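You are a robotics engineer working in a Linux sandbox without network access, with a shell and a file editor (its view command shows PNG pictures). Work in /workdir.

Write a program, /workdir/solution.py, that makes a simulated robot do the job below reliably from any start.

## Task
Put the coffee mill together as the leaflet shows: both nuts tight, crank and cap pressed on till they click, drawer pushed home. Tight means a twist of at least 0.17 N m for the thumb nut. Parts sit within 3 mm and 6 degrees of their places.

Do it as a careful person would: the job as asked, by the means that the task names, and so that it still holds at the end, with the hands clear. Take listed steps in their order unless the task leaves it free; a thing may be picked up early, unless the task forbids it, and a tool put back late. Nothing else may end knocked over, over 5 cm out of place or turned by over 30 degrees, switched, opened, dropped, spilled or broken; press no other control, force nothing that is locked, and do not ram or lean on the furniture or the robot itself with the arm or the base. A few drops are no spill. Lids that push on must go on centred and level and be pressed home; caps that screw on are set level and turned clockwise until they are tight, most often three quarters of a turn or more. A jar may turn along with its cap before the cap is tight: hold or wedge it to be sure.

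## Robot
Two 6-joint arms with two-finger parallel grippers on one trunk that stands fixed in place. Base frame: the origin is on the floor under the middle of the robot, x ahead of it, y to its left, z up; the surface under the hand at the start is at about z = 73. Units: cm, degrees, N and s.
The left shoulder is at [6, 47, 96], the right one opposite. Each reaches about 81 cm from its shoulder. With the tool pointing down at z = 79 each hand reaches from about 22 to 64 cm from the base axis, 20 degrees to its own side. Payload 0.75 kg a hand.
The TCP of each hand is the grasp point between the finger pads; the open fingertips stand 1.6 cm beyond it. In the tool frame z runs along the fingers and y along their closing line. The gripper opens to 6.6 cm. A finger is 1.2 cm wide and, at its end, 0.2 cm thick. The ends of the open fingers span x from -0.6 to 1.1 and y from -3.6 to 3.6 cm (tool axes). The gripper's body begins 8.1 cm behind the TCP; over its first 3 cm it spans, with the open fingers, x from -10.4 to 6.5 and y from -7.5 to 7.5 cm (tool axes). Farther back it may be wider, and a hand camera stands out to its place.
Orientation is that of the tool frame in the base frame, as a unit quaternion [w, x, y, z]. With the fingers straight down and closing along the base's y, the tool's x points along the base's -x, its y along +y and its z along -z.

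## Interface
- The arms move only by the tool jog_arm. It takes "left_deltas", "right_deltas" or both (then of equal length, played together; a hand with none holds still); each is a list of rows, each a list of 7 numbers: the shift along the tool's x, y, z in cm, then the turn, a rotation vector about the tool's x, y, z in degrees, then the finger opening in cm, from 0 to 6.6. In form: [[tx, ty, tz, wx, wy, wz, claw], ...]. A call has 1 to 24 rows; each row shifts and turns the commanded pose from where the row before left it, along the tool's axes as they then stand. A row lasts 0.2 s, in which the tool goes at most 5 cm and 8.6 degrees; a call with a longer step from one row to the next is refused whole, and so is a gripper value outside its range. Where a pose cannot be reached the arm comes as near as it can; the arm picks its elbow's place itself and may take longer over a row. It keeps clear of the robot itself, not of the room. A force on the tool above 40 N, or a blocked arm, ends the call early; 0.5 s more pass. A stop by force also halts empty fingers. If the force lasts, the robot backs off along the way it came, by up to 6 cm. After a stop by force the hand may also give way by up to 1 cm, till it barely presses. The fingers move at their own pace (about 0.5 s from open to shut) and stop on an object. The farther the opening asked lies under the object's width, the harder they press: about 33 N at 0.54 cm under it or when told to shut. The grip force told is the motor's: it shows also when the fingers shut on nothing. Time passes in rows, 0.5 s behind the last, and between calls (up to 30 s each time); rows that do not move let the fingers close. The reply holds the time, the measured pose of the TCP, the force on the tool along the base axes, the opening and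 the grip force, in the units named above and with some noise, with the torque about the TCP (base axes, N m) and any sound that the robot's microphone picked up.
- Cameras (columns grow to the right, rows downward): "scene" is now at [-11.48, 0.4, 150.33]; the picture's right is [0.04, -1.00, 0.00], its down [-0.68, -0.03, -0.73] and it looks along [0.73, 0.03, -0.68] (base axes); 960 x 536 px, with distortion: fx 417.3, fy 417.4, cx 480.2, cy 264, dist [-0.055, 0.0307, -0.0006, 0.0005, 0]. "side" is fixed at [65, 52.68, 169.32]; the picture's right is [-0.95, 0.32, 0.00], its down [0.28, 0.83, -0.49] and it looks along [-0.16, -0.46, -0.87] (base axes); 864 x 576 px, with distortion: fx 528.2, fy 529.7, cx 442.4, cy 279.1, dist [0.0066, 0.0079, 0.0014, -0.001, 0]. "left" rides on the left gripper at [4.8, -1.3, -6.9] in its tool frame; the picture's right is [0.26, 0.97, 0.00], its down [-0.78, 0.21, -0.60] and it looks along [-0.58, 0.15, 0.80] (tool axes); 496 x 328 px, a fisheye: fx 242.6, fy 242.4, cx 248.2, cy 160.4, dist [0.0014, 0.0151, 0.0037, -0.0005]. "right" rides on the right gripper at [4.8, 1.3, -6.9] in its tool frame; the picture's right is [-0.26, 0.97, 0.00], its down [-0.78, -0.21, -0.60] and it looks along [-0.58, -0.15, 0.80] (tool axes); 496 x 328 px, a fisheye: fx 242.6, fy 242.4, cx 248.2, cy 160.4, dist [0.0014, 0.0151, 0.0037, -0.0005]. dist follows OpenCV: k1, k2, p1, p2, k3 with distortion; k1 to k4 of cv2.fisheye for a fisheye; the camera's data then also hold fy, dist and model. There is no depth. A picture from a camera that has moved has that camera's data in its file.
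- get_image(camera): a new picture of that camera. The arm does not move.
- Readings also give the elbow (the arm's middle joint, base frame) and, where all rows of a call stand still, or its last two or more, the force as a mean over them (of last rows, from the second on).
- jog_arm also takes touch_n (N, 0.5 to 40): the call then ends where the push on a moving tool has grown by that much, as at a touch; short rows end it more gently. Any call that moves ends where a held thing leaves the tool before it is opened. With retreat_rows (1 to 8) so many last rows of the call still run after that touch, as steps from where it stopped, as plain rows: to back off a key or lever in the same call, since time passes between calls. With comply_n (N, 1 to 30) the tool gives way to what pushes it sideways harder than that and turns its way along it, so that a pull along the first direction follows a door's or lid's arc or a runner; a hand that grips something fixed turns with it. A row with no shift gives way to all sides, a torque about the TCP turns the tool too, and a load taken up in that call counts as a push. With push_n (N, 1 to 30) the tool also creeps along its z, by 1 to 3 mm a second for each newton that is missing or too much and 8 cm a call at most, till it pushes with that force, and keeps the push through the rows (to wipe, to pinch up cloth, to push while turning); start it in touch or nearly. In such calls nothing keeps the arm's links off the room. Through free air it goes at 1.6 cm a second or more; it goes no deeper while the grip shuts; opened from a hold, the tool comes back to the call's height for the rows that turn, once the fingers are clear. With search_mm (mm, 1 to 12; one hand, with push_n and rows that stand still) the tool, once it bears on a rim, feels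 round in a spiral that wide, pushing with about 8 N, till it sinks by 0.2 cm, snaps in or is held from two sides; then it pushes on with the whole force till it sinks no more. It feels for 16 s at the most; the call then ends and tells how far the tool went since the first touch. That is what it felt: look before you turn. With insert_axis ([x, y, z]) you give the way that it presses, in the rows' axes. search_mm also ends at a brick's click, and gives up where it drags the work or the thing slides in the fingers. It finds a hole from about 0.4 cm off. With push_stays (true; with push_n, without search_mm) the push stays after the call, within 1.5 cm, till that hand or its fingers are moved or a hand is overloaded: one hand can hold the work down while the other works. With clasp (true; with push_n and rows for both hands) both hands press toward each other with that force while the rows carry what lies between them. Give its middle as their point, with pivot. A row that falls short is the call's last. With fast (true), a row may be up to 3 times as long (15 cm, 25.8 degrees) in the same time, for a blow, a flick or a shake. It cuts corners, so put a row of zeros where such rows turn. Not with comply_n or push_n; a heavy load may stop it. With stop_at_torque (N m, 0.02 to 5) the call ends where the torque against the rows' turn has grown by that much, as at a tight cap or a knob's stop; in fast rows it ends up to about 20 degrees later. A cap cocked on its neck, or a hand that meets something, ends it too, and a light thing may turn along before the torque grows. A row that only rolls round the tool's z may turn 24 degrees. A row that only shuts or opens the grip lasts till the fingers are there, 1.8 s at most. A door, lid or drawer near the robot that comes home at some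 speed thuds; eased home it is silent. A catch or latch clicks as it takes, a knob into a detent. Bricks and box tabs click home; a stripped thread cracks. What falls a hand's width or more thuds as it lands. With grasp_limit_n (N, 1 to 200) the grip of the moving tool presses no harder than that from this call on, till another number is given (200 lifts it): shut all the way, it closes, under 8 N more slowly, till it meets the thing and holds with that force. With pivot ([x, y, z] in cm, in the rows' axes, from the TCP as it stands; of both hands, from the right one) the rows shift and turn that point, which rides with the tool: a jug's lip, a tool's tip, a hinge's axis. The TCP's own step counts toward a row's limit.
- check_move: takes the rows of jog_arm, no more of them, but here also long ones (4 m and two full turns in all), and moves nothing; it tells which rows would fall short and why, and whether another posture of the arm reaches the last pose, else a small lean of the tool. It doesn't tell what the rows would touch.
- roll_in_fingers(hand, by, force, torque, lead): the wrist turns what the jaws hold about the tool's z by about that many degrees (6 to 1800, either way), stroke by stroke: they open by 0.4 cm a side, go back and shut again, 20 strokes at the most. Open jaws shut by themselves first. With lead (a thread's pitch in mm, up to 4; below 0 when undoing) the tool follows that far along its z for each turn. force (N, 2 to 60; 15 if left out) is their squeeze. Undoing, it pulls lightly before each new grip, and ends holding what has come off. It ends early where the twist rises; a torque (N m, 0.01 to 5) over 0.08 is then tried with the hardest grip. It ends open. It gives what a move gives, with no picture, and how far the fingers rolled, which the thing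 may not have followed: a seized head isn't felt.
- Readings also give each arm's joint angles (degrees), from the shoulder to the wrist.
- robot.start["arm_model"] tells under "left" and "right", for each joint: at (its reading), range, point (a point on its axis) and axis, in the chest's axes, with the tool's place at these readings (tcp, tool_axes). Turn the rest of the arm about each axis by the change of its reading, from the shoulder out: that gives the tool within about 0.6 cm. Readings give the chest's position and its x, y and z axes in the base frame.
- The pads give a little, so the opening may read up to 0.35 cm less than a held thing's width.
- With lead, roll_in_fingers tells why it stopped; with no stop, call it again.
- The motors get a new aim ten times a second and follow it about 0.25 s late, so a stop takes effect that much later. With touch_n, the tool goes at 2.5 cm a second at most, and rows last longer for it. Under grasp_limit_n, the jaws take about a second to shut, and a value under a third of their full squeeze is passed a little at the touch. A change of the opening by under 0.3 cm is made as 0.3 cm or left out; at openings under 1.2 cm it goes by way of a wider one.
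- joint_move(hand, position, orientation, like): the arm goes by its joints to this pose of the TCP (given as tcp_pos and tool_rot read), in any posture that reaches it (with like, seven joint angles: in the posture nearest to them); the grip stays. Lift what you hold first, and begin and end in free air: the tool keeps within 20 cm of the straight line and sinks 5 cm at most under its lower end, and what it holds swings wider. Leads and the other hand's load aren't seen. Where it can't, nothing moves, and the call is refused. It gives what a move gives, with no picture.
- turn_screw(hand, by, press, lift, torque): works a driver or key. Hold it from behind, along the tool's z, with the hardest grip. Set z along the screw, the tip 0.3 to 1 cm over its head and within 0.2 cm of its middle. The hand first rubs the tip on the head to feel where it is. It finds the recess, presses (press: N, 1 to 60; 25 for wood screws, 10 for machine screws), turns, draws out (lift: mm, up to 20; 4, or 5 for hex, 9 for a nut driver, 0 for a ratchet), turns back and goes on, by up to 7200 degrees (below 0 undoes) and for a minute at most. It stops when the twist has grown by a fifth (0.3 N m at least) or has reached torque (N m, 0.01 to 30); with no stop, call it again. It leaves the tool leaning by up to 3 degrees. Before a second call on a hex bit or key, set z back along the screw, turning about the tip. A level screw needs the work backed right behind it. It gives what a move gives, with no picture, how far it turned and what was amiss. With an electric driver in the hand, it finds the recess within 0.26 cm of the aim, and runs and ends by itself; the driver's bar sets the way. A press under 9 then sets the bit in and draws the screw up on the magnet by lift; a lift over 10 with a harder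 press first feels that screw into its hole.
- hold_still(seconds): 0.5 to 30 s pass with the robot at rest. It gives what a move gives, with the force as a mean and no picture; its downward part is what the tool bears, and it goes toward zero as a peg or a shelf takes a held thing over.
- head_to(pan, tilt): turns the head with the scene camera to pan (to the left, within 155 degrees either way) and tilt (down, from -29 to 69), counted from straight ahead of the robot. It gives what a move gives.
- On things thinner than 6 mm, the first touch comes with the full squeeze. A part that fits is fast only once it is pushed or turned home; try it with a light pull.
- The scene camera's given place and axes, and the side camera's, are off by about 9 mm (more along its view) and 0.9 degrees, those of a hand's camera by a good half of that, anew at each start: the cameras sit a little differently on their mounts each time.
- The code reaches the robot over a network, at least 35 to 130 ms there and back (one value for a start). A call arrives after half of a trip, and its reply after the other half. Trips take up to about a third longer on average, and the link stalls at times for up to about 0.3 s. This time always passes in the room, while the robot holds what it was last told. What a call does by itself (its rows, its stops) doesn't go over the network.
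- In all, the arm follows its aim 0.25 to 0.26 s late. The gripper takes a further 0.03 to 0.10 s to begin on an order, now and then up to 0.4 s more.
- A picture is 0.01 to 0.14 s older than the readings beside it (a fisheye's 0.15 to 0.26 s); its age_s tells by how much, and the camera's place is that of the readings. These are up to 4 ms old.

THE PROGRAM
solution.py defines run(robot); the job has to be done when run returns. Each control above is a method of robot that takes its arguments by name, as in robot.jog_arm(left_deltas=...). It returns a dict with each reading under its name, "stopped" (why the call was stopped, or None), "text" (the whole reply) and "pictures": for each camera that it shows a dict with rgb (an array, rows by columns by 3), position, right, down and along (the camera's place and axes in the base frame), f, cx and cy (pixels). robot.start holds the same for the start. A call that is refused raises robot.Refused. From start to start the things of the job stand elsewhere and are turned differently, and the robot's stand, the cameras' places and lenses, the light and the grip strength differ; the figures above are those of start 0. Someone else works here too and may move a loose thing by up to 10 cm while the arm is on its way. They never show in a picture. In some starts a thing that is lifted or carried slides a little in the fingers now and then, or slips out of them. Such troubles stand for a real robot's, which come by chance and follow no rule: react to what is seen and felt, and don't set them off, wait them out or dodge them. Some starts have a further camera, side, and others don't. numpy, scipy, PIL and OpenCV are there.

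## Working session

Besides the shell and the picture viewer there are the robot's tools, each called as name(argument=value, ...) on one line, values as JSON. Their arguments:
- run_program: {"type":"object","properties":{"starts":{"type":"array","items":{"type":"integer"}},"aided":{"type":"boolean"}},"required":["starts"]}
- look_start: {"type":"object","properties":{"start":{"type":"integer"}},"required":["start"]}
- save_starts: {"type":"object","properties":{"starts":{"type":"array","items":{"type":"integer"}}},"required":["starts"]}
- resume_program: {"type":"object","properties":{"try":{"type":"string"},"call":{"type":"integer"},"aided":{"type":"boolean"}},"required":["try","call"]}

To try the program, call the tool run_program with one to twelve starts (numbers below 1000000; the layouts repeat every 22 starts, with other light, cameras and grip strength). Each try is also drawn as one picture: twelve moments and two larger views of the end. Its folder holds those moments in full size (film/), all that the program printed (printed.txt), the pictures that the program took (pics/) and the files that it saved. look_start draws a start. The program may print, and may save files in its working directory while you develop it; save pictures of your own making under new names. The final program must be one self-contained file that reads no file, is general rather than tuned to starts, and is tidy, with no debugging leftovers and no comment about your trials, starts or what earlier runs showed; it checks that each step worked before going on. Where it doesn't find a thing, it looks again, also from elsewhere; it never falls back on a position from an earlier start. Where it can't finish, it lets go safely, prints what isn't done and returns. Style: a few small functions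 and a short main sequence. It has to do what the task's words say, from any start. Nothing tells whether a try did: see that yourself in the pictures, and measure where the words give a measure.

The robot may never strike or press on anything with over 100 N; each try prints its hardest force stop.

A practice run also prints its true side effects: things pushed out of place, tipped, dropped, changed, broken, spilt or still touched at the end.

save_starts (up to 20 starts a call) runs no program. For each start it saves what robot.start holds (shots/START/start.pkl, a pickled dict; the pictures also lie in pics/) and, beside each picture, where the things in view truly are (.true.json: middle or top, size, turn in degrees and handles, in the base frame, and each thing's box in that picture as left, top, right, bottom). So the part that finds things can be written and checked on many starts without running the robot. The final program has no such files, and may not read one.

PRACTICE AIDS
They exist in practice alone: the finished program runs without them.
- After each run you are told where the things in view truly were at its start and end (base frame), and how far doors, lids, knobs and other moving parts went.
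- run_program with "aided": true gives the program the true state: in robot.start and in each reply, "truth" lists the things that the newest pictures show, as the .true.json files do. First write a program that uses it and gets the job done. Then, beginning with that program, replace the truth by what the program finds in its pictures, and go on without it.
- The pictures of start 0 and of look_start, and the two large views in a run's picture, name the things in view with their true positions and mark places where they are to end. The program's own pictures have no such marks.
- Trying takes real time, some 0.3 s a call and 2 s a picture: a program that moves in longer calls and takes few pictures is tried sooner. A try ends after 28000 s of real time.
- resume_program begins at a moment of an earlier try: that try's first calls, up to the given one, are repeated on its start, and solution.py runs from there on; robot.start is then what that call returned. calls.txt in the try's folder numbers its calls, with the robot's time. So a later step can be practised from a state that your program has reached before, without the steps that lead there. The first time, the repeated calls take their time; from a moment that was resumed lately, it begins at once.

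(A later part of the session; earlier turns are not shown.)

View /workdir/v/a.png

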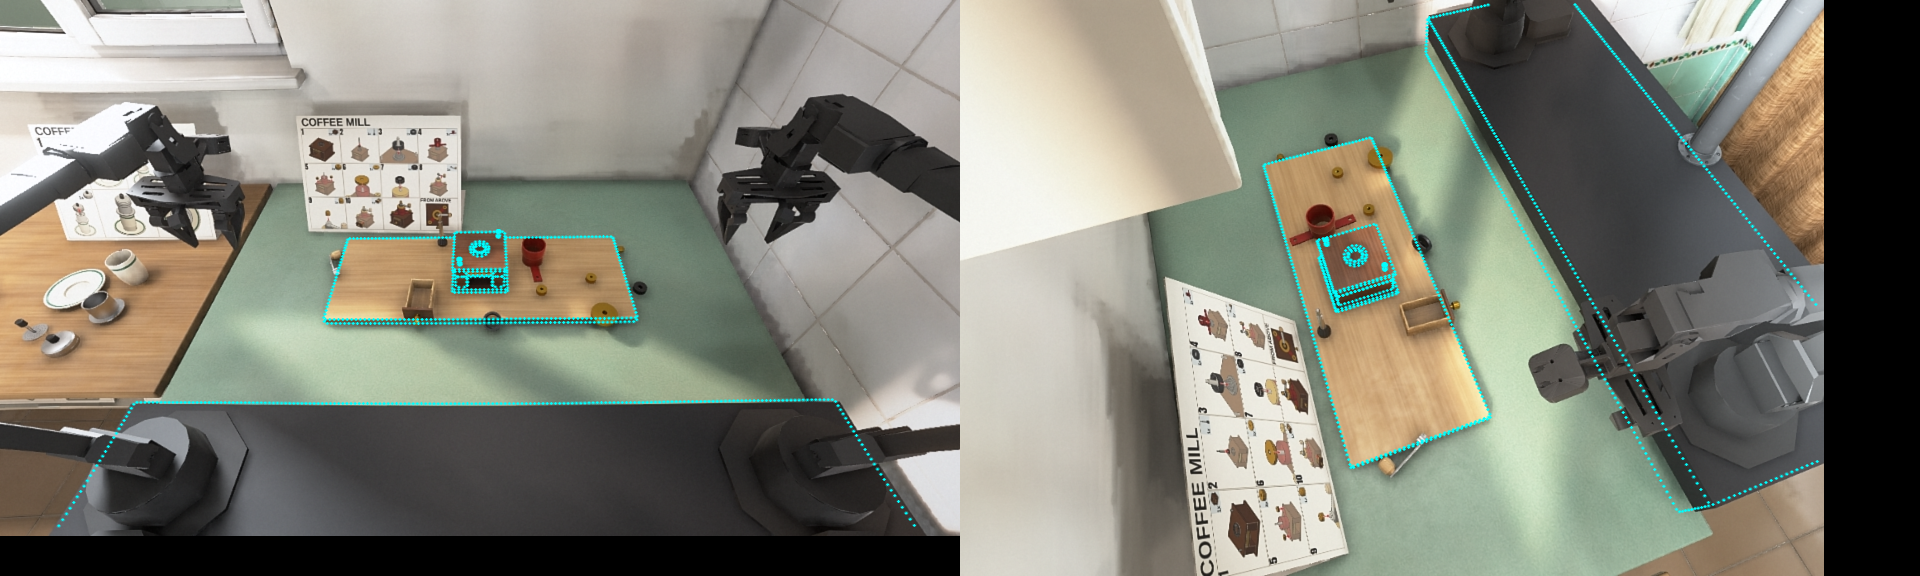

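```bash
cd /workdir && ls && ls src && cat src/a_geom.py
```

```text
armerr.pkl
base0.py
common.py
dev.py
dump.py
m0.py
m1.py
m10.py
m2.py
m3.py
m4.py
m5.py
m6.py
m7.py
m8.py
m9.py
mont.py
pf.py
pics
plot.py
runs
shots
show_parts.py
solution.py
src
start0
tri.py
v
vis.py
a_geom.py
c_vision.py
exp0.py
kin0.py
import itertools

import cv2
import numpy as np
from scipy.spatial import ConvexHull
from scipy.spatial.transform import Rotation

# ---------------------------------------------------------------- poses (4 x 4 matrices; cm and degrees)

X, Y, Z = np.eye(3)
inv, norm = np.linalg.inv, np.linalg.norm


def unit(v):
    return v / (norm(v, axis=-1, keepdims=True) + 1e-12)


def wrap(angle):
    return (angle + 180) % 360 - 180


def bearing(v):
    return np.degrees(np.arctan2(v[..., 1], v[..., 0]))


def angle_between(a, b):
    return np.degrees(np.arccos(np.clip((unit(a) * unit(b)).sum(-1), -1, 1)))


def shift(v):
    v = np.asarray(v, float)
    T = np.tile(np.eye(4), v.shape[:-1] + (1, 1))
    T[..., :3, 3] = v
    return T


def turn(vector):
    """The pose that turns by this rotation vector."""
    vector = np.asarray(vector, float)
    T = shift(np.zeros_like(vector))
    T[..., :3, :3] = Rotation.from_rotvec(vector.reshape(-1, 3), degrees=True).as_matrix().reshape(T.shape[:-2] + (3, 3))
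    return T


def spin(axis, angle):
    return turn(np.multiply.outer(angle, axis))


def turn_of(T):
    vector = Rotation.from_matrix(T[..., :3, :3].reshape(-1, 3, 3)).as_rotvec(degrees=True)
    return vector.reshape(T.shape[:-2] + (3,))


def place(T):
    return T[..., :3, 3]


def axis_z(T):
    return T[..., :3, 2]


def carry(T, points):
    return points @ np.swapaxes(T[..., :3, :3], -1, -2) + (T[:3, 3] if T.ndim == 2 else T[..., None, :3, 3])


def nudge(T, step):
    """T shifted by step[:3] and turned about its own origin by step[3:], both along the outer axes."""
    return shift(place(T) + step[..., :3]) @ turn(step[..., 3:]) @ shift(-place(T)) @ T


def difference(goal, T):
    """The step by which nudge takes T to goal."""
    return np.concatenate([place(goal) - place(T), turn_of(goal @ inv(T))], -1)


def aim(azimuth, tilt, roll=0.0):
    """The turn of a tool that points down, leans by tilt toward azimuth and is rolled about itself."""
    return spin(Z, azimuth) @ spin(Y, 180 - np.asarray(tilt, float)) @ spin(Z, roll)


# ---------------------------------------------------------------- solids


class Lathe:
    """A solid of revolution about its z; the (r, z) outline runs counter-clockwise."""

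    def __init__(self, paint, outline, at=np.eye(4)):
        self.paint, self.at, self.back = paint, at, inv(at)
        self.a = np.array(outline, float)
        self.d = np.roll(self.a, -1, 0) - self.a
        self.d[self.d[:, 1] == 0, 1] = 2e-3
        self.n = unit(self.d[:, ::-1] * [1, -1])
        self.wall = self.a[:, 0] + self.d[:, 0] / 2 > 0
        around = spin(Z, np.arange(0, 360, 15.0))[:, :3, 0]
        self.corners = np.concatenate([r * around + z * Z for r, z in self.a])

    def edges(self, eye, step):
        """Points, tangents and validity of the creases and contours that face the eye."""
        parts = []
        for i, (r, z) in enumerate(self.a):
            if r > 0:
                phi = np.linspace(0, 2 * np.pi, max(8, int(2 * np.pi * r / step)), endpoint=False)
                out = np.stack([np.cos(phi), np.sin(phi), 0 * phi], 1)
                p = r * out + z * Z
                front = [((n[0] * out + n[1] * Z) * (eye - p)).sum(1) > 0 for n in self.n[[i - 1, i]]]
                sharp = self.n[i - 1] @ self.n[i] < 0.75
                parts.append((p, np.cross(Z, out), (front[0] ^ front[1]) | (front[0] & sharp)))
            if self.wall[i] and self.n[i, 0] > 0.2:
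                cosine = (self.n[i] @ (r, z - eye[2])) / (self.n[i, 0] * np.hypot(*eye[:2]) + 1e-9)
                count = max(1, int(norm(self.d[i]) / step + 0.5))
                rz = self.a[i] + self.d[i] * ((np.arange(count) + 0.5) / count)[:, None]
                for sign in (-1, 1):
                    phi = np.arctan2(eye[1], eye[0]) + sign * np.arccos(np.clip(cosine, -1, 1))
                    plane = np.array([[np.cos(phi), np.sin(phi), 0], Z])
                    parts.append((rz @ plane, np.tile(unit(self.d[i]) @ plane, (count, 1)), np.full(count, abs(cosine) < 1)))
        return [np.concatenate(column) for column in zip(*parts)]

    def hit(self, eye, rays):
        """The multiple of each ray at which it first meets the solid."""
        (r, z), (dr, dz) = self.a[self.wall].T, self.d[self.wall].T
        u, v = r * dz + dr * (eye[2] - z), dr * rays[:, 2:]
        a = dz ** 2 * (rays[:, :2] ** 2).sum(1, keepdims=True) - v * v
        b = dz ** 2 * (rays[:, :2] @ eye[:2])[:, None] - u * v
        with np.errstate(invalid="ignore", divide="ignore"):
            root = np.sqrt(b * b - a * (dz ** 2 * (eye[:2] @ eye[:2]) - u * u))
            t = np.stack([(root - b) / a, (-root - b) / a])
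            along = (eye[2] + t * rays[:, 2:] - z) / dz
            return np.where((t > 0) & (along >= 0) & (along <= 1), t, np.inf).min((0, 2))

    def distance(self, points):
        """Signed distance from the solid."""
        r = np.hypot(points[:, 0], points[:, 1])[:, None] - self.a[self.wall, 0]
        z = points[:, 2:] - self.a[self.wall, 1]
        dr, dz = self.d[self.wall].T
        along = np.clip((r * dr + z * dz) / (dr * dr + dz * dz), 0, 1)
        inside = (((z < 0) != (z < dz)) & (r < dr * z / dz)).sum(1) % 2
        return np.sqrt(((r - along * dr) ** 2 + (z - along * dz) ** 2).min(1)) * (1 - 2 * inside)


class Hull:
    """The convex solid round some corners."""

    def __init__(self, paint, corners, at=np.eye(4)):
        self.paint, self.at, self.back, self.corners = paint, at, inv(at), np.array(corners, float)
        hull = ConvexHull(self.corners)
        self.planes = np.unique(hull.equations.round(6), axis=0)
        self.lines = []
        for i, (face, others) in enumerate(zip(hull.simplices, hull.neighbors)):
            for k, j in enumerate(others):
                normals = hull.equations[[i, j], :3]
                if i < j and normals[0] @ normals[1] < 0.9999:
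                    self.lines.append((*self.corners[np.delete(face, k)], normals))

    def edges(self, eye, step):
        parts = []
        for a, b, normals in self.lines:
            count = max(1, int(norm(b - a) / step))
            front = normals @ (eye - a) > 0
            shown = front[0] != front[1] or (front[0] and normals[0] @ normals[1] < 0.75)
            parts.append((a + np.outer((np.arange(count) + 0.5) / count, b - a), np.tile(unit(b - a), (count, 1)), np.full(count, shown)))
        return [np.concatenate(column) for column in zip(*parts)]

    def hit(self, eye, rays):
        slope = rays @ self.planes[:, :3].T + 1e-12
        t = -(self.planes[:, :3] @ eye + self.planes[:, 3]) / slope
        enter, leave = np.where(slope < 0, t, -np.inf).max(1), np.where(slope > 0, t, np.inf).min(1)
        return np.where((enter < leave) & (enter > 0), enter, np.inf)

    def distance(self, points):
        return (points @ self.planes[:, :3].T + self.planes[:, 3]).max(1)


def block(paint, xs, ys, zs, at=np.eye(4)):
    return Hull(paint, list(itertools.product(xs, ys, zs)), at)


class Shape:
    """Solids that move as one; all arguments and results are in the shape's own frame."""

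    def __init__(self, *solids):
        self.solids = solids
        self.corners = np.concatenate([carry(s.at, s.corners) for s in solids])
        self.middle = (self.corners.min(0) + self.corners.max(0)) / 2
        self.radius = norm(self.corners - self.middle, axis=1).max()

    def edges(self, eye, step):
        parts = [(s, *s.edges(carry(s.back, eye), step)) for s in self.solids]
        return [np.concatenate(column) for column in zip(*[(carry(s.at, p), t @ s.at[:3, :3].T, ok) for s, p, t, ok in parts])]

    def hits(self, eye, rays):
        """For each solid, the multiple of each ray at which it is met."""
        found = np.full((len(self.solids), len(rays)), np.inf)
        near = norm(np.cross(unit(rays), self.middle - eye), axis=1) < self.radius
        if near.any():
            found[:, near] = [s.hit(carry(s.back, eye), rays[near] @ s.at[:3, :3]) for s in self.solids]
        return found

    def distance(self, points):
        return np.min([s.distance(carry(s.back, points)) for s in self.solids], 0)
```

```bash
cd /workdir && cat src/c_vision.py && cat src/kin0.py
```

```text
# ---------------------------------------------------------------- fitting shapes to pictures


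class Body:
    """A pose, perhaps with a shape and riding on a parent. fit may move it by about `slack` (6 spreads)."""

    def __init__(self, shape, pose, slack=None, parent=None):
        self.shape, self.pose, self.parent = shape, pose, parent
        self.loosen(slack)

    def loosen(self, slack):
        self.anchor, self.slack = self.pose, None if slack is None else np.repeat(np.array(slack, float), 6 // len(slack))
        return self

    def chain(self):
        return [self] + (self.parent.chain() if self.parent else [])

    def world(self):
        return self.parent.world() @ self.pose if self.parent else self.pose


def camera_pose(picture):
    T = shift(picture["position"])
    T[:3, :3] = Rotation.from_matrix(np.stack([picture[k] for k in ("right", "down", "along")], 1)).as_matrix()
    return T


class View:
    """A picture, the body of the camera that took it and the parts of the robot that may show in it."""

    def __init__(self, picture, camera, robot_parts=()):
        self.picture, self.camera, self.robot_parts = picture, camera, list(robot_parts)
        self.f, self.fisheye = picture["f"], picture["model"] == "fisheye"
        log = np.log(cv2.GaussianBlur(picture["rgb"].astype(np.float32), (0, 0), 0.7) + 25)
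        self.colour = log @ np.float32([[0.35, 1.0, 0.5], [0.45, -1.0, 0.5], [0.2, 0, -1.0]])
        self.size = np.array(log.shape[1::-1])

    def eye(self):
        return place(self.camera.world())

    def project(self, points):
        x, y, z = np.moveaxis(carry(inv(self.camera.world()), points), -1, 0)
        k, p = self.picture["dist"], self.picture
        if self.fisheye:
            r = np.hypot(x, y) + 1e-9
            theta = np.arctan2(r, z)
            scale = theta * np.polyval([*k[3::-1], 1], np.minimum(theta, 1.5) ** 2) / r
            u, v = x * scale, y * scale
        else:
            x, y = x / np.maximum(z, 1), y / np.maximum(z, 1)
            r2 = x * x + y * y
            scale = np.polyval([k[4], k[1], k[0], 1], r2)
            u = x * scale + 2 * k[2] * x * y + k[3] * (r2 + 2 * x * x)
            v = y * scale + 2 * k[3] * x * y + k[2] * (r2 + 2 * y * y)
        return np.stack([p["f"] * u + p["cx"], p["fy"] * v + p["cy"]], -1)

    def covers(self, pixels, margin=4):
        inside = ((pixels > margin) & (pixels < self.size - 1 - margin)).all(-1)
        return inside & (norm(pixels - self.size / 2, axis=-1) < 258 - margin) if self.fisheye else inside

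    def sample(self, image, pixels):
        rows = pixels.reshape(len(pixels), -1, 2).astype(np.float32)
        found = cv2.remap(image, rows, None, cv2.INTER_LINEAR, borderMode=cv2.BORDER_REPLICATE)
        return found.reshape(pixels.shape[:-1] + image.shape[2:])

    def unhidden(self, points, bodies):
        rays, clear = points - self.eye(), np.ones(len(points), bool)
        limit = 1 - 0.12 / norm(rays, axis=1)
        for body in bodies:
            T = body.world()
            clear &= body.shape.hits(carry(inv(T), self.eye()), rays @ T[:3, :3]).min(0) > limit
        return clear

    def outline(self, body, screens, spacing=4):
        """The body's edge points that this view should show, with their tangents, in the body's frame."""
        T = body.world()
        eye = carry(inv(T), self.eye())
        points, tangents, ok = body.shape.edges(eye, spacing * max(8, norm(eye - body.shape.middle)) / self.f)
        ok &= self.covers(self.project(carry(T, points)))
        points, tangents = points[ok], tangents[ok]
        ok = self.unhidden(carry(T, points), {body, *screens, *self.robot_parts})
        return points[ok], tangents[ok]

    def trace(self, body, points, tangents):
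        """Pixels and unit normals of edge points."""
        pixels = self.project(carry(body.world(), points))
        along = unit(self.project(carry(body.world(), points + 0.01 * tangents)) - pixels)
        return pixels, along[:, ::-1] * [1, -1]

    def contrast(self, pixels, normals, reach):
        """Offsets along the normals in half pixels, and how sharply the colour changes there."""
        offsets = np.arange(-2 * reach - 2, 2 * reach + 3) / 2
        line = pixels[:, None] + offsets[:, None] * normals[:, None]
        colours = sum(self.sample(self.colour, line + s * normals[:, None, ::-1] * [1, -1]) for s in (-1.3, 0, 1.3)) / 3
        return offsets[2:-2], norm(colours[:, 3:-1] - colours[:, 1:-3], axis=2) * self.covers(line[:, 2:-2], 2)

    def nearest_edges(self, pixels, normals, reach):
        """How far along its normal each pixel's best edge lies, and how clear that edge is (0 to 1)."""
        offsets, change = self.contrast(pixels, normals, reach)
        left, mid, right = change[:, :-2], change[:, 1:-1], change[:, 2:]
        clarity = np.where((mid > left) & (mid >= right), mid ** 2 / (mid ** 2 + 0.04 ** 2), 0)
        best = (clarity * mid ** 0.25 * np.exp(-(offsets[1:-1] / reach) ** 2)).argmax(1)[:, None]
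        left, mid, right, clarity = [np.take_along_axis(a, best, 1)[:, 0] for a in (left, mid, right, clarity)]
        return offsets[1 + best[:, 0]] + 0.25 * np.clip((right - left) / (2 * mid - left - right + 1e-6), -1, 1), clarity


def edge_rows(view, body, points, tangents, free, reach):
    """Derivatives, offsets and clarity of one body's edge points in one view."""
    pixels, normals = view.trace(body, points, tangents)
    offsets, clarity = view.nearest_edges(pixels, normals, reach)
    points = carry(body.world(), points)
    slope = ((view.project(points + 0.01 * np.eye(3)[:, None]) - pixels) * normals).sum(-1).T / 0.01
    rows = np.zeros((len(points), len(free), 6))
    for i, node in enumerate(free):
        sign = (node in body.chain()) - (node in view.camera.chain())
        if sign:
            axes = node.parent.world()[:3, :3] if node.parent else np.eye(3)
            rows[:, i] = sign * np.hstack([slope @ axes, np.radians(np.cross(points - place(node.world()), slope)) @ axes])
    return rows.reshape(len(points), -1), offsets, clarity


def fit(views, bodies, screens=(), reaches=(8, 6, 4, 3, 2, 2)):
    """Moves all loose bodies and cameras until the bodies' edges lie on the pictures' edges.

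    Each body gets `support`, the share of its edges that were found; each loose one gets `spread`, its covariance.
    """
    free = list(dict.fromkeys(n for b in [*bodies, *(v.camera for v in views)] for n in b.chain() if n.slack is not None))
    prior = np.concatenate([n.slack for n in free]) ** -2.0
    for turn_no, reach in enumerate(reaches):
        if turn_no % 2 == 0:
            outlines = [(v, b, *v.outline(b, [*bodies, *screens])) for v in views for b in bodies]
            outlines = [o for o in outlines if len(o[2])]
        if not outlines:
            break
        found = [edge_rows(*o, free, reach) for o in outlines]
        rows, offsets, clarity = [np.concatenate(column) for column in zip(*found)]
        clarity = clarity * np.concatenate([np.full(len(o[2]), min(1, 120 / len(o[2]))) for o in outlines])
        pull = prior * np.concatenate([difference(n.anchor, n.pose) for n in free])
        step = np.zeros(len(prior))
        for scale in (reach, reach / 2, reach / 4, reach / 4):
            weighted = rows.T * (clarity / (1 + ((offsets - rows @ step) / scale) ** 2) / (0.5 * reach) ** 2)
            information = weighted @ rows + np.diag(prior)
            step = np.linalg.solve(information, weighted @ offsets + pull)
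        for i, node in enumerate(free):
            node.pose = nudge(node.pose, step[6 * i:6 * i + 6])
            node.spread = inv(information)[6 * i:6 * i + 6, 6 * i:6 * i + 6]
    for body in bodies:
        marks = [c * np.exp(-(d - r @ step) ** 2) for o, (r, d, c) in zip(outlines, found) if o[1] is body] if outlines else []
        body.points = sum(map(len, marks))
        body.support = np.concatenate(marks).mean() if marks else 0.0


def slide(view, bodies, screens, reach):
    """The shift in pixels that lays the bodies' outline best on the picture's edges, and the mean clarity there."""
    traces = [view.trace(b, *view.outline(b, [*bodies, *screens], 6)) for b in bodies]
    pixels, normals = [np.concatenate(column) for column in zip(*traces)]
    if not len(pixels):
        return np.zeros(2), 0.0
    offsets, change = view.contrast(pixels, normals, int(1.5 * reach) + 1)
    clarity = cv2.GaussianBlur(change ** 2 / (change ** 2 + 0.06 ** 2), (9, 1), 0)
    grid = np.mgrid[-reach:reach + 1, -reach:reach + 1].reshape(2, -1).T
    score = np.take_along_axis(clarity, np.rint(2 * (normals @ grid.T - offsets[0])).astype(int), 1).mean(0)
    best = (score * (1 - 0.1 * (grid ** 2).sum(1) / reach ** 2)).argmax()
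    return grid[best], score[best]
import numpy as np, os, pickle, time
from scipy.spatial.transform import Rotation as Rot
def quat2R(q): return Rot.from_quat([q[1],q[2],q[3],q[0]]).as_matrix()
def R2quat(R):
    q=Rot.from_matrix(R).as_quat(); return [float(q[3]),float(q[0]),float(q[1]),float(q[2])]
def rv(v): return Rot.from_rotvec(np.radians(v)).as_matrix()
def rax(i,a):
    a=np.radians(np.asarray(a,float));R=np.zeros(a.shape+(3,3));j,k=(i+1)%3,(i+2)%3
    R[...,i,i]=1;R[...,j,j]=R[...,k,k]=np.cos(a);R[...,k,j]=np.sin(a);R[...,j,k]=-np.sin(a);return R
def pose(R,p):
    R=np.asarray(R,float);p=np.asarray(p,float);sh=np.broadcast_shapes(R.shape[:-2],p.shape[:-1])
    T=np.zeros(sh+(4,4));T[...,:3,:3]=R;T[...,:3,3]=p;T[...,3,3]=1;return T
inv=np.linalg.inv
def aim(az,tilt,roll=0): return rax(2,az)@rax(1,180-np.asarray(tilt,float))@rax(2,roll)
L1,L2,L3,OFF=30.58,30.0,19.98,11.25
LO=np.array([-175,-104,2,-175,-105,-175.]);HI=np.array([175,70,178,175,126,175.])
SH={'left':np.array([6,47,96.]),'right':np.array([6,-47,96.])}
SG={'left':np.array([-1,1,1,-1,1,-1.]),'right':np.ones(6)}
def fk(side,q):
    q=np.asarray(q,float);A=rax(2,q[...,0]);U=A@rax(1,q[...,1]+OFF);F=A@rax(1,q[...,1]+q[...,2])
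    R=F@rax(2,q[...,3])@rax(1,q[...,4])@rax(2,q[...,5])
    return pose(R,SH[side]+L1*U[...,2]+L2*F[...,2]+L3*R[...,2])
def wrap(a): return (a+180)%360-180
def ik(side,T,flip=False):
    R=T[...,:3,:3];w=T[...,:3,3]-L3*R[...,2]-SH[side];d=np.linalg.norm(w,axis=-1)
    az=np.degrees(np.arctan2(w[...,1],w[...,0]))
    with np.errstate(invalid='ignore'):
        e=np.degrees(np.arccos((d*d-L1*L1-L2*L2)/(2*L1*L2)))+OFF
        s=np.degrees(np.arccos(w[...,2]/d)-np.arccos((d*d+L1*L1-L2*L2)/(2*L1*d)))-OFF
    M=np.swapaxes(rax(2,az)@rax(1,s+e),-1,-2)@R
    b=np.degrees(np.arccos(np.clip(M[...,2,2],-1,1)));r=np.degrees(np.arctan2(M[...,1,2],M[...,0,2]));t=np.degrees(np.arctan2(M[...,2,1],-M[...,2,0]))
    if flip: b,r,t=-b,wrap(r+180),wrap(t+180)
    return np.stack([az,s,e,r,b,t],-1)
def joints(d,side): return np.delete(np.array(d[side+'_joint angles']),2)*SG[side]
def tcp(d,side): return pose(quat2R(d[side+'_tool_rot']),d[side+'_tcp_pos'])
def campose(p): return pose(np.stack([p['right'],p['down'],p['along']],1),p['position'])
```

```bash
cd /workdir && cat m0.py m7.py common.py m4.py dev.py
```

```text
from dev import *
BOX=dict(b=6.4,bh=.95,w=5.6,t=5.98,th=.72,h=7.6,so=2.09,si=1.35,sh=.72,sx=4.44,sr=.29,st=1.73,ow=2.92,oh=4.6,lw=3.05,l0=5.14,l1=6.51)
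def mkbox(p):
    g=type('P',(),p)
    stud=[(0,0),(g.sr,0),(g.sr,g.st-.08),(g.sr-.08,g.st),(0,g.st)]
    return Shape(block('walnut',(-g.b,g.b),(-g.b,g.b),(0,g.bh)),block('walnut',(-g.t,g.t),(-g.t,g.t),(g.h-g.th,g.h)),
      block('walnut',(-g.w,g.w),(g.ow,g.w),(g.bh,g.oh)),block('walnut',(-g.w,g.w),(-g.w,-g.ow),(g.bh,g.oh)),block('walnut',(-g.w,g.w),(-g.w,g.w),(g.oh,g.h-g.th)),
      block('brass',(-g.w-.02,-g.w+.5),(-g.lw,g.lw),(g.l0,g.l1)),
      Lathe('iron',[(g.si,0),(g.so,0),(g.so,g.sh),(g.si+.15,g.sh),(g.si,g.sh-.15)],shift([0,0,g.h])),
      Lathe('steel',stud,shift([-g.sx,g.sx,g.h])),Lathe('steel',stud,shift([g.sx,-g.sx,g.h])))
BOARD=Shape(block('wood',(-14,12),(-35,35),(-1.5,0)))
def fixture(truth):
    t=[t for t in truth if 'box' in t['name']][0];return shift([t['centre'][0],t['centre'][1],74.5])
def coarse(v,bodies,screens=(),reach=24):
    d,s=slide(v,bodies,screens,reach);C=v.camera.world()
    v.camera.pose=v.camera.pose@turn(np.degrees([d[1],-d[0],0])/v.f)
    return d,s
if __name__=='__main__':
    ims=[]
    D=pickle.load(open('runs/005_start0/log.pkl','rb'));F=fixture(D['truth'])
    B=[Body(mkbox(BOX),F),Body(BOARD,F)]
    for e in D['log']:
        if 'box' not in e['tag']:continue
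        v=View(e['pic'],Body(None,camera_pose(e['pic']),(.7,4)));t=time.time()
        d=coarse(v,B);fit([v],B,reaches=(10,8,6,6,4,4,3,2));print(d,difference(v.camera.pose,v.camera.anchor),B[0].support,B[1].support,time.time()-t)
        ims.append(overlay(v,B,S=1.5))
    mont(ims[1:3]+ims[6:8],'v/a.png',2)
from common import *
import itertools
def loadrun5(run):
    D=pickle.load(open(f'runs/{run}/log.pkl','rb'))
    for e in D['log']:
        if e['camera'] in('left','right'):
            e['view']=View(e['pic'],Body(None,camera_pose(e['pic']),(1.,3)))
    D['F']=m0.fixture(D['truth']);return D
def L(paint,o,at=np.eye(4)):return Lathe(paint,o,at)
def spindle(p):
    g=P_(p);return Shape(L('iron',[(0,0),(1.3,0),(1.3,g.b1),(g.br,g.b2),(0,g.b2)]),L('steel',[(0,g.b2),(g.r1,g.b2),(g.r1,g.h1),(g.r2,g.h1),(g.r2,10-g.c),(g.r2-g.c,10),(0,10)]))
def ring(p):
    g=P_(p);return Shape(L('iron',[(g.ri,0),(g.ro,0),(g.ro,g.h),(g.ri+g.c,g.h),(g.ri,g.h-g.c)]))
def hopper(p):
    g=P_(p);tabs=[block('red',(s*g.r0,s*7.3),(-g.w,g.w),(0,g.t)) for s in(1,-1)]
    holes=[L('red',[(g.hr,0),(g.hr+.02,0),(g.hr+.02,g.t+.005),(g.hr,g.t+.005)],shift([s*g.hx,0,0])) for s in(1,-1)]
    return Shape(L('red',[(g.i0,0),(g.r0,0),(g.r0,g.z1),(g.r1,g.z2),(g.r2,5.4),(g.i2,5.4),(g.i1,g.z2),(g.i0,g.z1)]),*tabs,*holes)
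def lid(p):
    g=P_(p);return Shape(L('brass',[(g.ri,0),(g.sp,0),(g.sp,g.z0),(g.ro,g.z0),(g.ro,g.z1),(g.rt,g.h),(g.ri,g.h)]))
def collar(p):
    g=P_(p);return Shape(L('iron',[(g.ri+g.c,0),(g.ro,0),(g.ro,g.h),(g.ri+g.c,g.h),(g.ri,g.h-g.c),(g.ri,g.c)]))
def nut(p):
    g=P_(p);return Shape(L('brass',[(g.ri,0),(g.rb,0),(g.rb,g.z0),(g.ro,g.z0),(g.ro,g.h),(g.ri,g.h)]))
def cap(p):
    g=P_(p);return Shape(L('brass',[(g.ri,0),(g.ro,0),(g.ro,g.z1),(g.rt,g.h),(0,g.h),(0,1),(g.ri,1)]))
def crank(p):
    g=P_(p);return Shape(L('steel',[(g.ri,0),(g.ro,0),(g.ro,g.h),(g.ri,g.h)]),block('steel',(.7,g.e),(-g.w,g.w),(g.z0,g.z1)),
        L('wood',[(0,g.z1),(g.k0,g.z1),(g.kr,g.ka),(g.kr,g.kb),(g.k1,3.3),(0,3.3)],shift([g.kx,0,0])))
def drawer(p):
    g=P_(p);K=shift([0,0,g.kz])@spin(X,90)
    return Shape(block('walnut',(-3.3,3.3),(-g.pt,0),(g.p0,3.9)),*[block('wood',(s*g.w,s*(g.w-g.t)),(0,g.l),(g.z0,g.h)) for s in(1,-1)],
        block('wood',(-g.w,g.w),(g.l-g.t,g.l),(g.z0,g.h)),block('wood',(-g.w,g.w),(0,g.t),(g.z0,g.h)),block('wood',(-g.w,g.w),(0,g.l),(g.z0,g.fl)),
        L('brass',[(0,g.pt),(g.sr,g.pt),(g.sr,g.k0),(g.kr,g.k0),(g.kr,11.3-g.l-.15),(g.kr-.15,11.3-g.l),(0,11.3-g.l)],K))
M={'burr spindle':(spindle,dict(b1=.7,br=.65,b2=2.5,r1=.5,h1=7.7,r2=.35,c=.1),[]),
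 'burr ring':(ring,dict(ri=1.4,ro=2.05,h=1.6,c=.15),['ro']),
 'bean hopper':(hopper,dict(r0=2.4,w=.9,t=.3,hr=.37,hx=6.28,i0=2.15,z1=2.,r1=2.7,z2=2.8,r2=2.85,i2=2.55,i1=2.45),['hx']),
 'hopper lid':(lid,dict(ri=.55,sp=2.45,z0=.5,ro=2.8,z1=1.3,rt=1.,h=1.7),['ro']),
 'setting collar':(collar,dict(ri=.55,c=.1,ro=1.55,h=1.2),['ro']),
 'thumb nut':(nut,dict(ri=.31,rb=.6,z0=.4,ro=1.2,h=1.6),['ro']),
 'spindle cap':(cap,dict(ri=.37,ro=.9,z1=1.1,rt=.5,h=1.8),['ro']),
 'mill crank':(crank,dict(ri=.4,ro=1.,h=1.2,e=7.8,w=.6,z0=.01,z1=.35,k0=.7,kr=1.2,ka=1.2,kb=2.4,k1=.8,kx=7.2),[]),
 'grounds drawer':(drawer,dict(kz=1.9,pt=.5,p0=0.,w=2.75,t=.3,l=8.6,z0=0,h=3.4,fl=.3,sr=.35,k0=1.3,kr=.8),[])}
def settle(v,b,T0s,screens=(),reach=26):
    out=[];C0=v.camera.anchor
    for T in T0s:
      b.pose=T
      for r in(-5,0,5):
       for dz in(-.8,0,.8):
        v.camera.pose=C0@spin(Z,r)@shift(Z*dz);d,s=slide(v,[b],screens,reach)
        out.append((s,v.camera.pose@turn(np.degrees([d[1],-d[0],0])/v.f),T))
    res=[]
    for s,C,T in sorted(out,key=lambda o:-o[0])[:4]:
        v.camera.pose=C;b.pose=T;fit([v],[b],screens,reaches=(6,4,4,3,2,2));res.append((b.support,v.camera.pose,T))
    s,v.camera.pose,b.pose=max(res,key=lambda o:o[0]);return s
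if __name__=='__main__':
  Ds=[loadrun5(r) for r in('005_start0','005_start2','005_start7')]
  for name in sys.argv[1:]:
    name=[n for n in M if name in n.split()[-1]][0]
    mk,p,fixed=M[name];cases=[];S=mk(p)
    for D in Ds:
        es=[e for e in D['log'] if e['tag']==name];ts=[t for t in D['truth'] if t['name']==name]
        for i,e in enumerate(es):
            t=ts[i//4];mid=(S.corners.min(0)+S.corners.max(0))/2
            if t['tilt'] in(0,180):Ts=[shift(t['centre'])@spin(Z,t['yaw']+a)@spin(X,t['tilt'])@shift(-mid) for a in((0,180) if 'drawer' in name else (0,))]
            elif 'crank' in name:Ts=[shift(t['centre'])@spin(Z,t['yaw'])@spin(Y,a)@spin(X,s*t['tilt'])@shift(-mid) for s in(1,-1) for a in(-12,0,12)]
            else:Ts=[shift(t['centre'])@spin(Z,a)@spin(X,t['tilt'])@spin(Z,-a+t['yaw'])@shift(-mid) for a in range(0,360,45)]
            b=named('p',Body(S,Ts[0]));s=settle(e['view'],b,Ts)
            if t['tilt'] not in(0,180):b.loosen((.05,10));fit([e['view']],[b])
            cases.append((e['view'],[b],[]))
    print(name,np.array([c[1][0].support for c in cases]))
    good=[c for c in cases if c[1][0].support>.3]
    for r in range(3):paramfit(lambda p:{'p':mk(p)},p,[k for k in p if k not in fixed],good,reaches=(4,3,3,2,2),quiet=r<2)
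    half=int(S.radius*19+8)
    mont([Image.fromarray(overlay(*c,S=6 if half<60 else 3,at=carry(c[1][0].world(),S.middle),half=half)).resize((330,330)) for c in cases[:12]],f'v/f_{name.split()[1]}.png',4)
from pf import *
import m0
def finger(s):
    wedge=[(x,y,1.6) for x in(-.5,.48) for y in(0,.16)]+[(x,y,-3.7) for x in(-2.39,1.53) for y in(.52,2.51)]
    kn=[(x,y,z) for x,z in[(1.53,-3.7),(2.1,-4.3),(2.4,-5.1),(2.2,-5.8),(1.8,-8.1),(-2.3,-8.1),(-3,-5.5),(-2.39,-3.7)] for y in(.55,2.65)]
    return Shape(Hull('black',np.array(wedge)*[1,s,1])),Shape(Hull('black',np.array(kn)*[1,s,1]))
FING={s:finger(s) for s in(1,-1)}
def fingers(hand,g): return [Body(FING[s][k],shift(Y*s*g/2),parent=hand) for k in(0,1) for s in(1,-1)]
def calib_mount(pics,gaps,C0):
    cam=Body(None,C0,(.6,.4));best=[]
    fs=fingers(None,gaps[0]);v=View(pics[0],cam,fs)
    for dz in np.arange(-1.5,1.6,.3):
        cam.pose=C0@shift(Z*dz);d,s=slide(v,fs[:2],[],36);best.append((s,cam.pose@shift([-d[0]*8.5/242,-d[1]*8.5/242,0])))
    cam.pose=max(best,key=lambda b:b[0])[1]
    cases=[]
    for p,g in zip(pics,gaps):
        fs=fingers(None,g)
        for f in fs:f.keep=lambda p:p[:,2]>-2
        cases.append((View(p,cam,fs),fs[:2],[]))
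    paramfit(lambda p:{}, {},[],cases,reaches=(10,8,6,4,3,2,2),quiet=True)
    return cam.pose
def loadrun(run):
    D=pickle.load(open(f'runs/{run}/log.pkl','rb'));D['mount']={}
    for side in('left','right'):
        es=[e for e in D['log'] if e['camera']==side];C0=inv(es[0]['T'])@camera_pose(es[0]['pic'])
        own=[e for e in es if e['tag']=='own' and e['last'][side+'_finger_gap']>1][::-1] or es[::5]
        D['mount'][side]=calib_mount([e['pic'] for e in own],[e['last'][side+'_finger_gap'] for e in own],C0)
        for e in es:
            e['hand']=Body(None,e['T'],(.8,3));e['view']=View(e['pic'],Body(None,D['mount'][side],parent=e['hand']),fingers(e['hand'],e['last'][side+'_finger_gap']))
    D['F']=m0.fixture(D['truth']);return D
def localise(e,B,screens=(),rolls=(-6,-3,0,3,6),reach=24):
    v,h=e['view'],e['hand'];M=v.camera.pose;T0=h.pose;res=[]
    for r in rolls:
        h.pose=T0@M@spin(Z,r)@inv(M);d,s=slide(v,B,screens,reach)
        h.pose=h.pose@M@turn(np.degrees([d[1],-d[0],0])/v.f)@inv(M);res.append((s,h.pose))
    out=[]
    for s,T in sorted(res,key=lambda r:-r[0])[:3]:
        h.pose=T;fit([v],B,screens,reaches=(10,8,6,6,4,4,3,2));out.append((sum(b.support*b.points for b in B)/(1e-6+sum(b.points for b in B)),h.pose))
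    e['support'],h.pose=max(out,key=lambda r:r[0])
from dev import *
import kin0
from scipy.optimize import least_squares
A=pickle.load(open('armerr.pkl','rb'))
def jac(side,q):
    T=kin0.fk(side,q);return np.stack([difference(kin0.fk(side,q+.01*e),T)/.01 for e in np.eye(6)],-1)
def grav(side,q):
    # gravity torque shape per joint
    def h(q):
        T=kin0.fk(side,q);w=place(T)-20*axis_z(T);el=np.cos(np.radians(q[1]+11.25))*30.6
        return (el*.5*1.+(el+w[2]-96)/2*.8+(w[2]-96)*.3+(carry(T,np.array([-1.,0,-10]))[2]-96)*.7)*.098
    return np.array([(h(q+.01*e)-h(q))/np.radians(.01) for e in np.eye(6)])
for run in A:
  for side in('left','right'):
    es=[a for a in A[run] if a['side']==side and a['sup']>.5];print(run,side,len(es))
    for mode in ('q+tool','+grav','+fric'):
        rows=[];ys=[]
        for a in es:
            q=kin0.ik(side,a['T']);J=jac(side,q);R=a['T'][:3,:3];B=np.zeros((6,6));B[:3,:3]=B[3:,3:]=R
            cols=[J,B]
            if mode!='q+tool':cols.append(J*grav(side,q)*np.array([0,.1,.2,1,1,0]))
            if mode=='+fric':cols.append(J*np.tanh((a['qc']-a['q'])/.2)*.3)
            rows.append(np.hstack(cols));ys.append(difference(a['true'],a['T']))
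        W=np.array([10,10,10,3,3,3.]);M=np.concatenate([r*W[:,None] for r in rows]);y=np.concatenate([v*W for v in ys])
        x=np.linalg.solve(M.T@M+np.eye(M.shape[1])*.3,M.T@y);res=(y-M@x).reshape(-1,6)/W
        print('  ',mode,'rms',res.std(0),'q',x[:6].round(1),'tool',x[6:12].round(2),x[12:].round(1))
import os;os.environ["OMP_NUM_THREADS"]=os.environ["OPENBLAS_NUM_THREADS"]="1"
import sys,pickle,time,glob,json;sys.path.insert(0,"/workdir/src")
from PIL import Image
from mont import mont
def load(*names):
    for n in names: exec(compile(open(f'/workdir/src/{n}.py').read(),n,'exec'),globals())
load('a_geom','c_vision')
np.set_printoptions(precision=2,suppress=True,linewidth=170)
def overlay(v,bodies,screens=(),S=3,at=None,half=None,col=(0,255,255),spacing=4):
    im=cv2.resize(v.picture['rgb'],None,fx=S,fy=S,interpolation=cv2.INTER_CUBIC)
    for k,b in enumerate(bodies):
        p,t=v.outline(b,[*bodies,*screens],spacing)
        for u in v.project(carry(b.world(),p)):
            cv2.circle(im,tuple(np.rint(((u+.5)*S-.5)*16).astype(int)),14,col,-1,cv2.LINE_AA,4)
    if at is not None:
        c=np.rint((v.project(np.array(at,float))+.5)*S).astype(int);h=int(half*S)
        im=np.array(Image.fromarray(im).crop((c[0]-h,c[1]-h,c[0]+h,c[1]+h)))
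    return im
```

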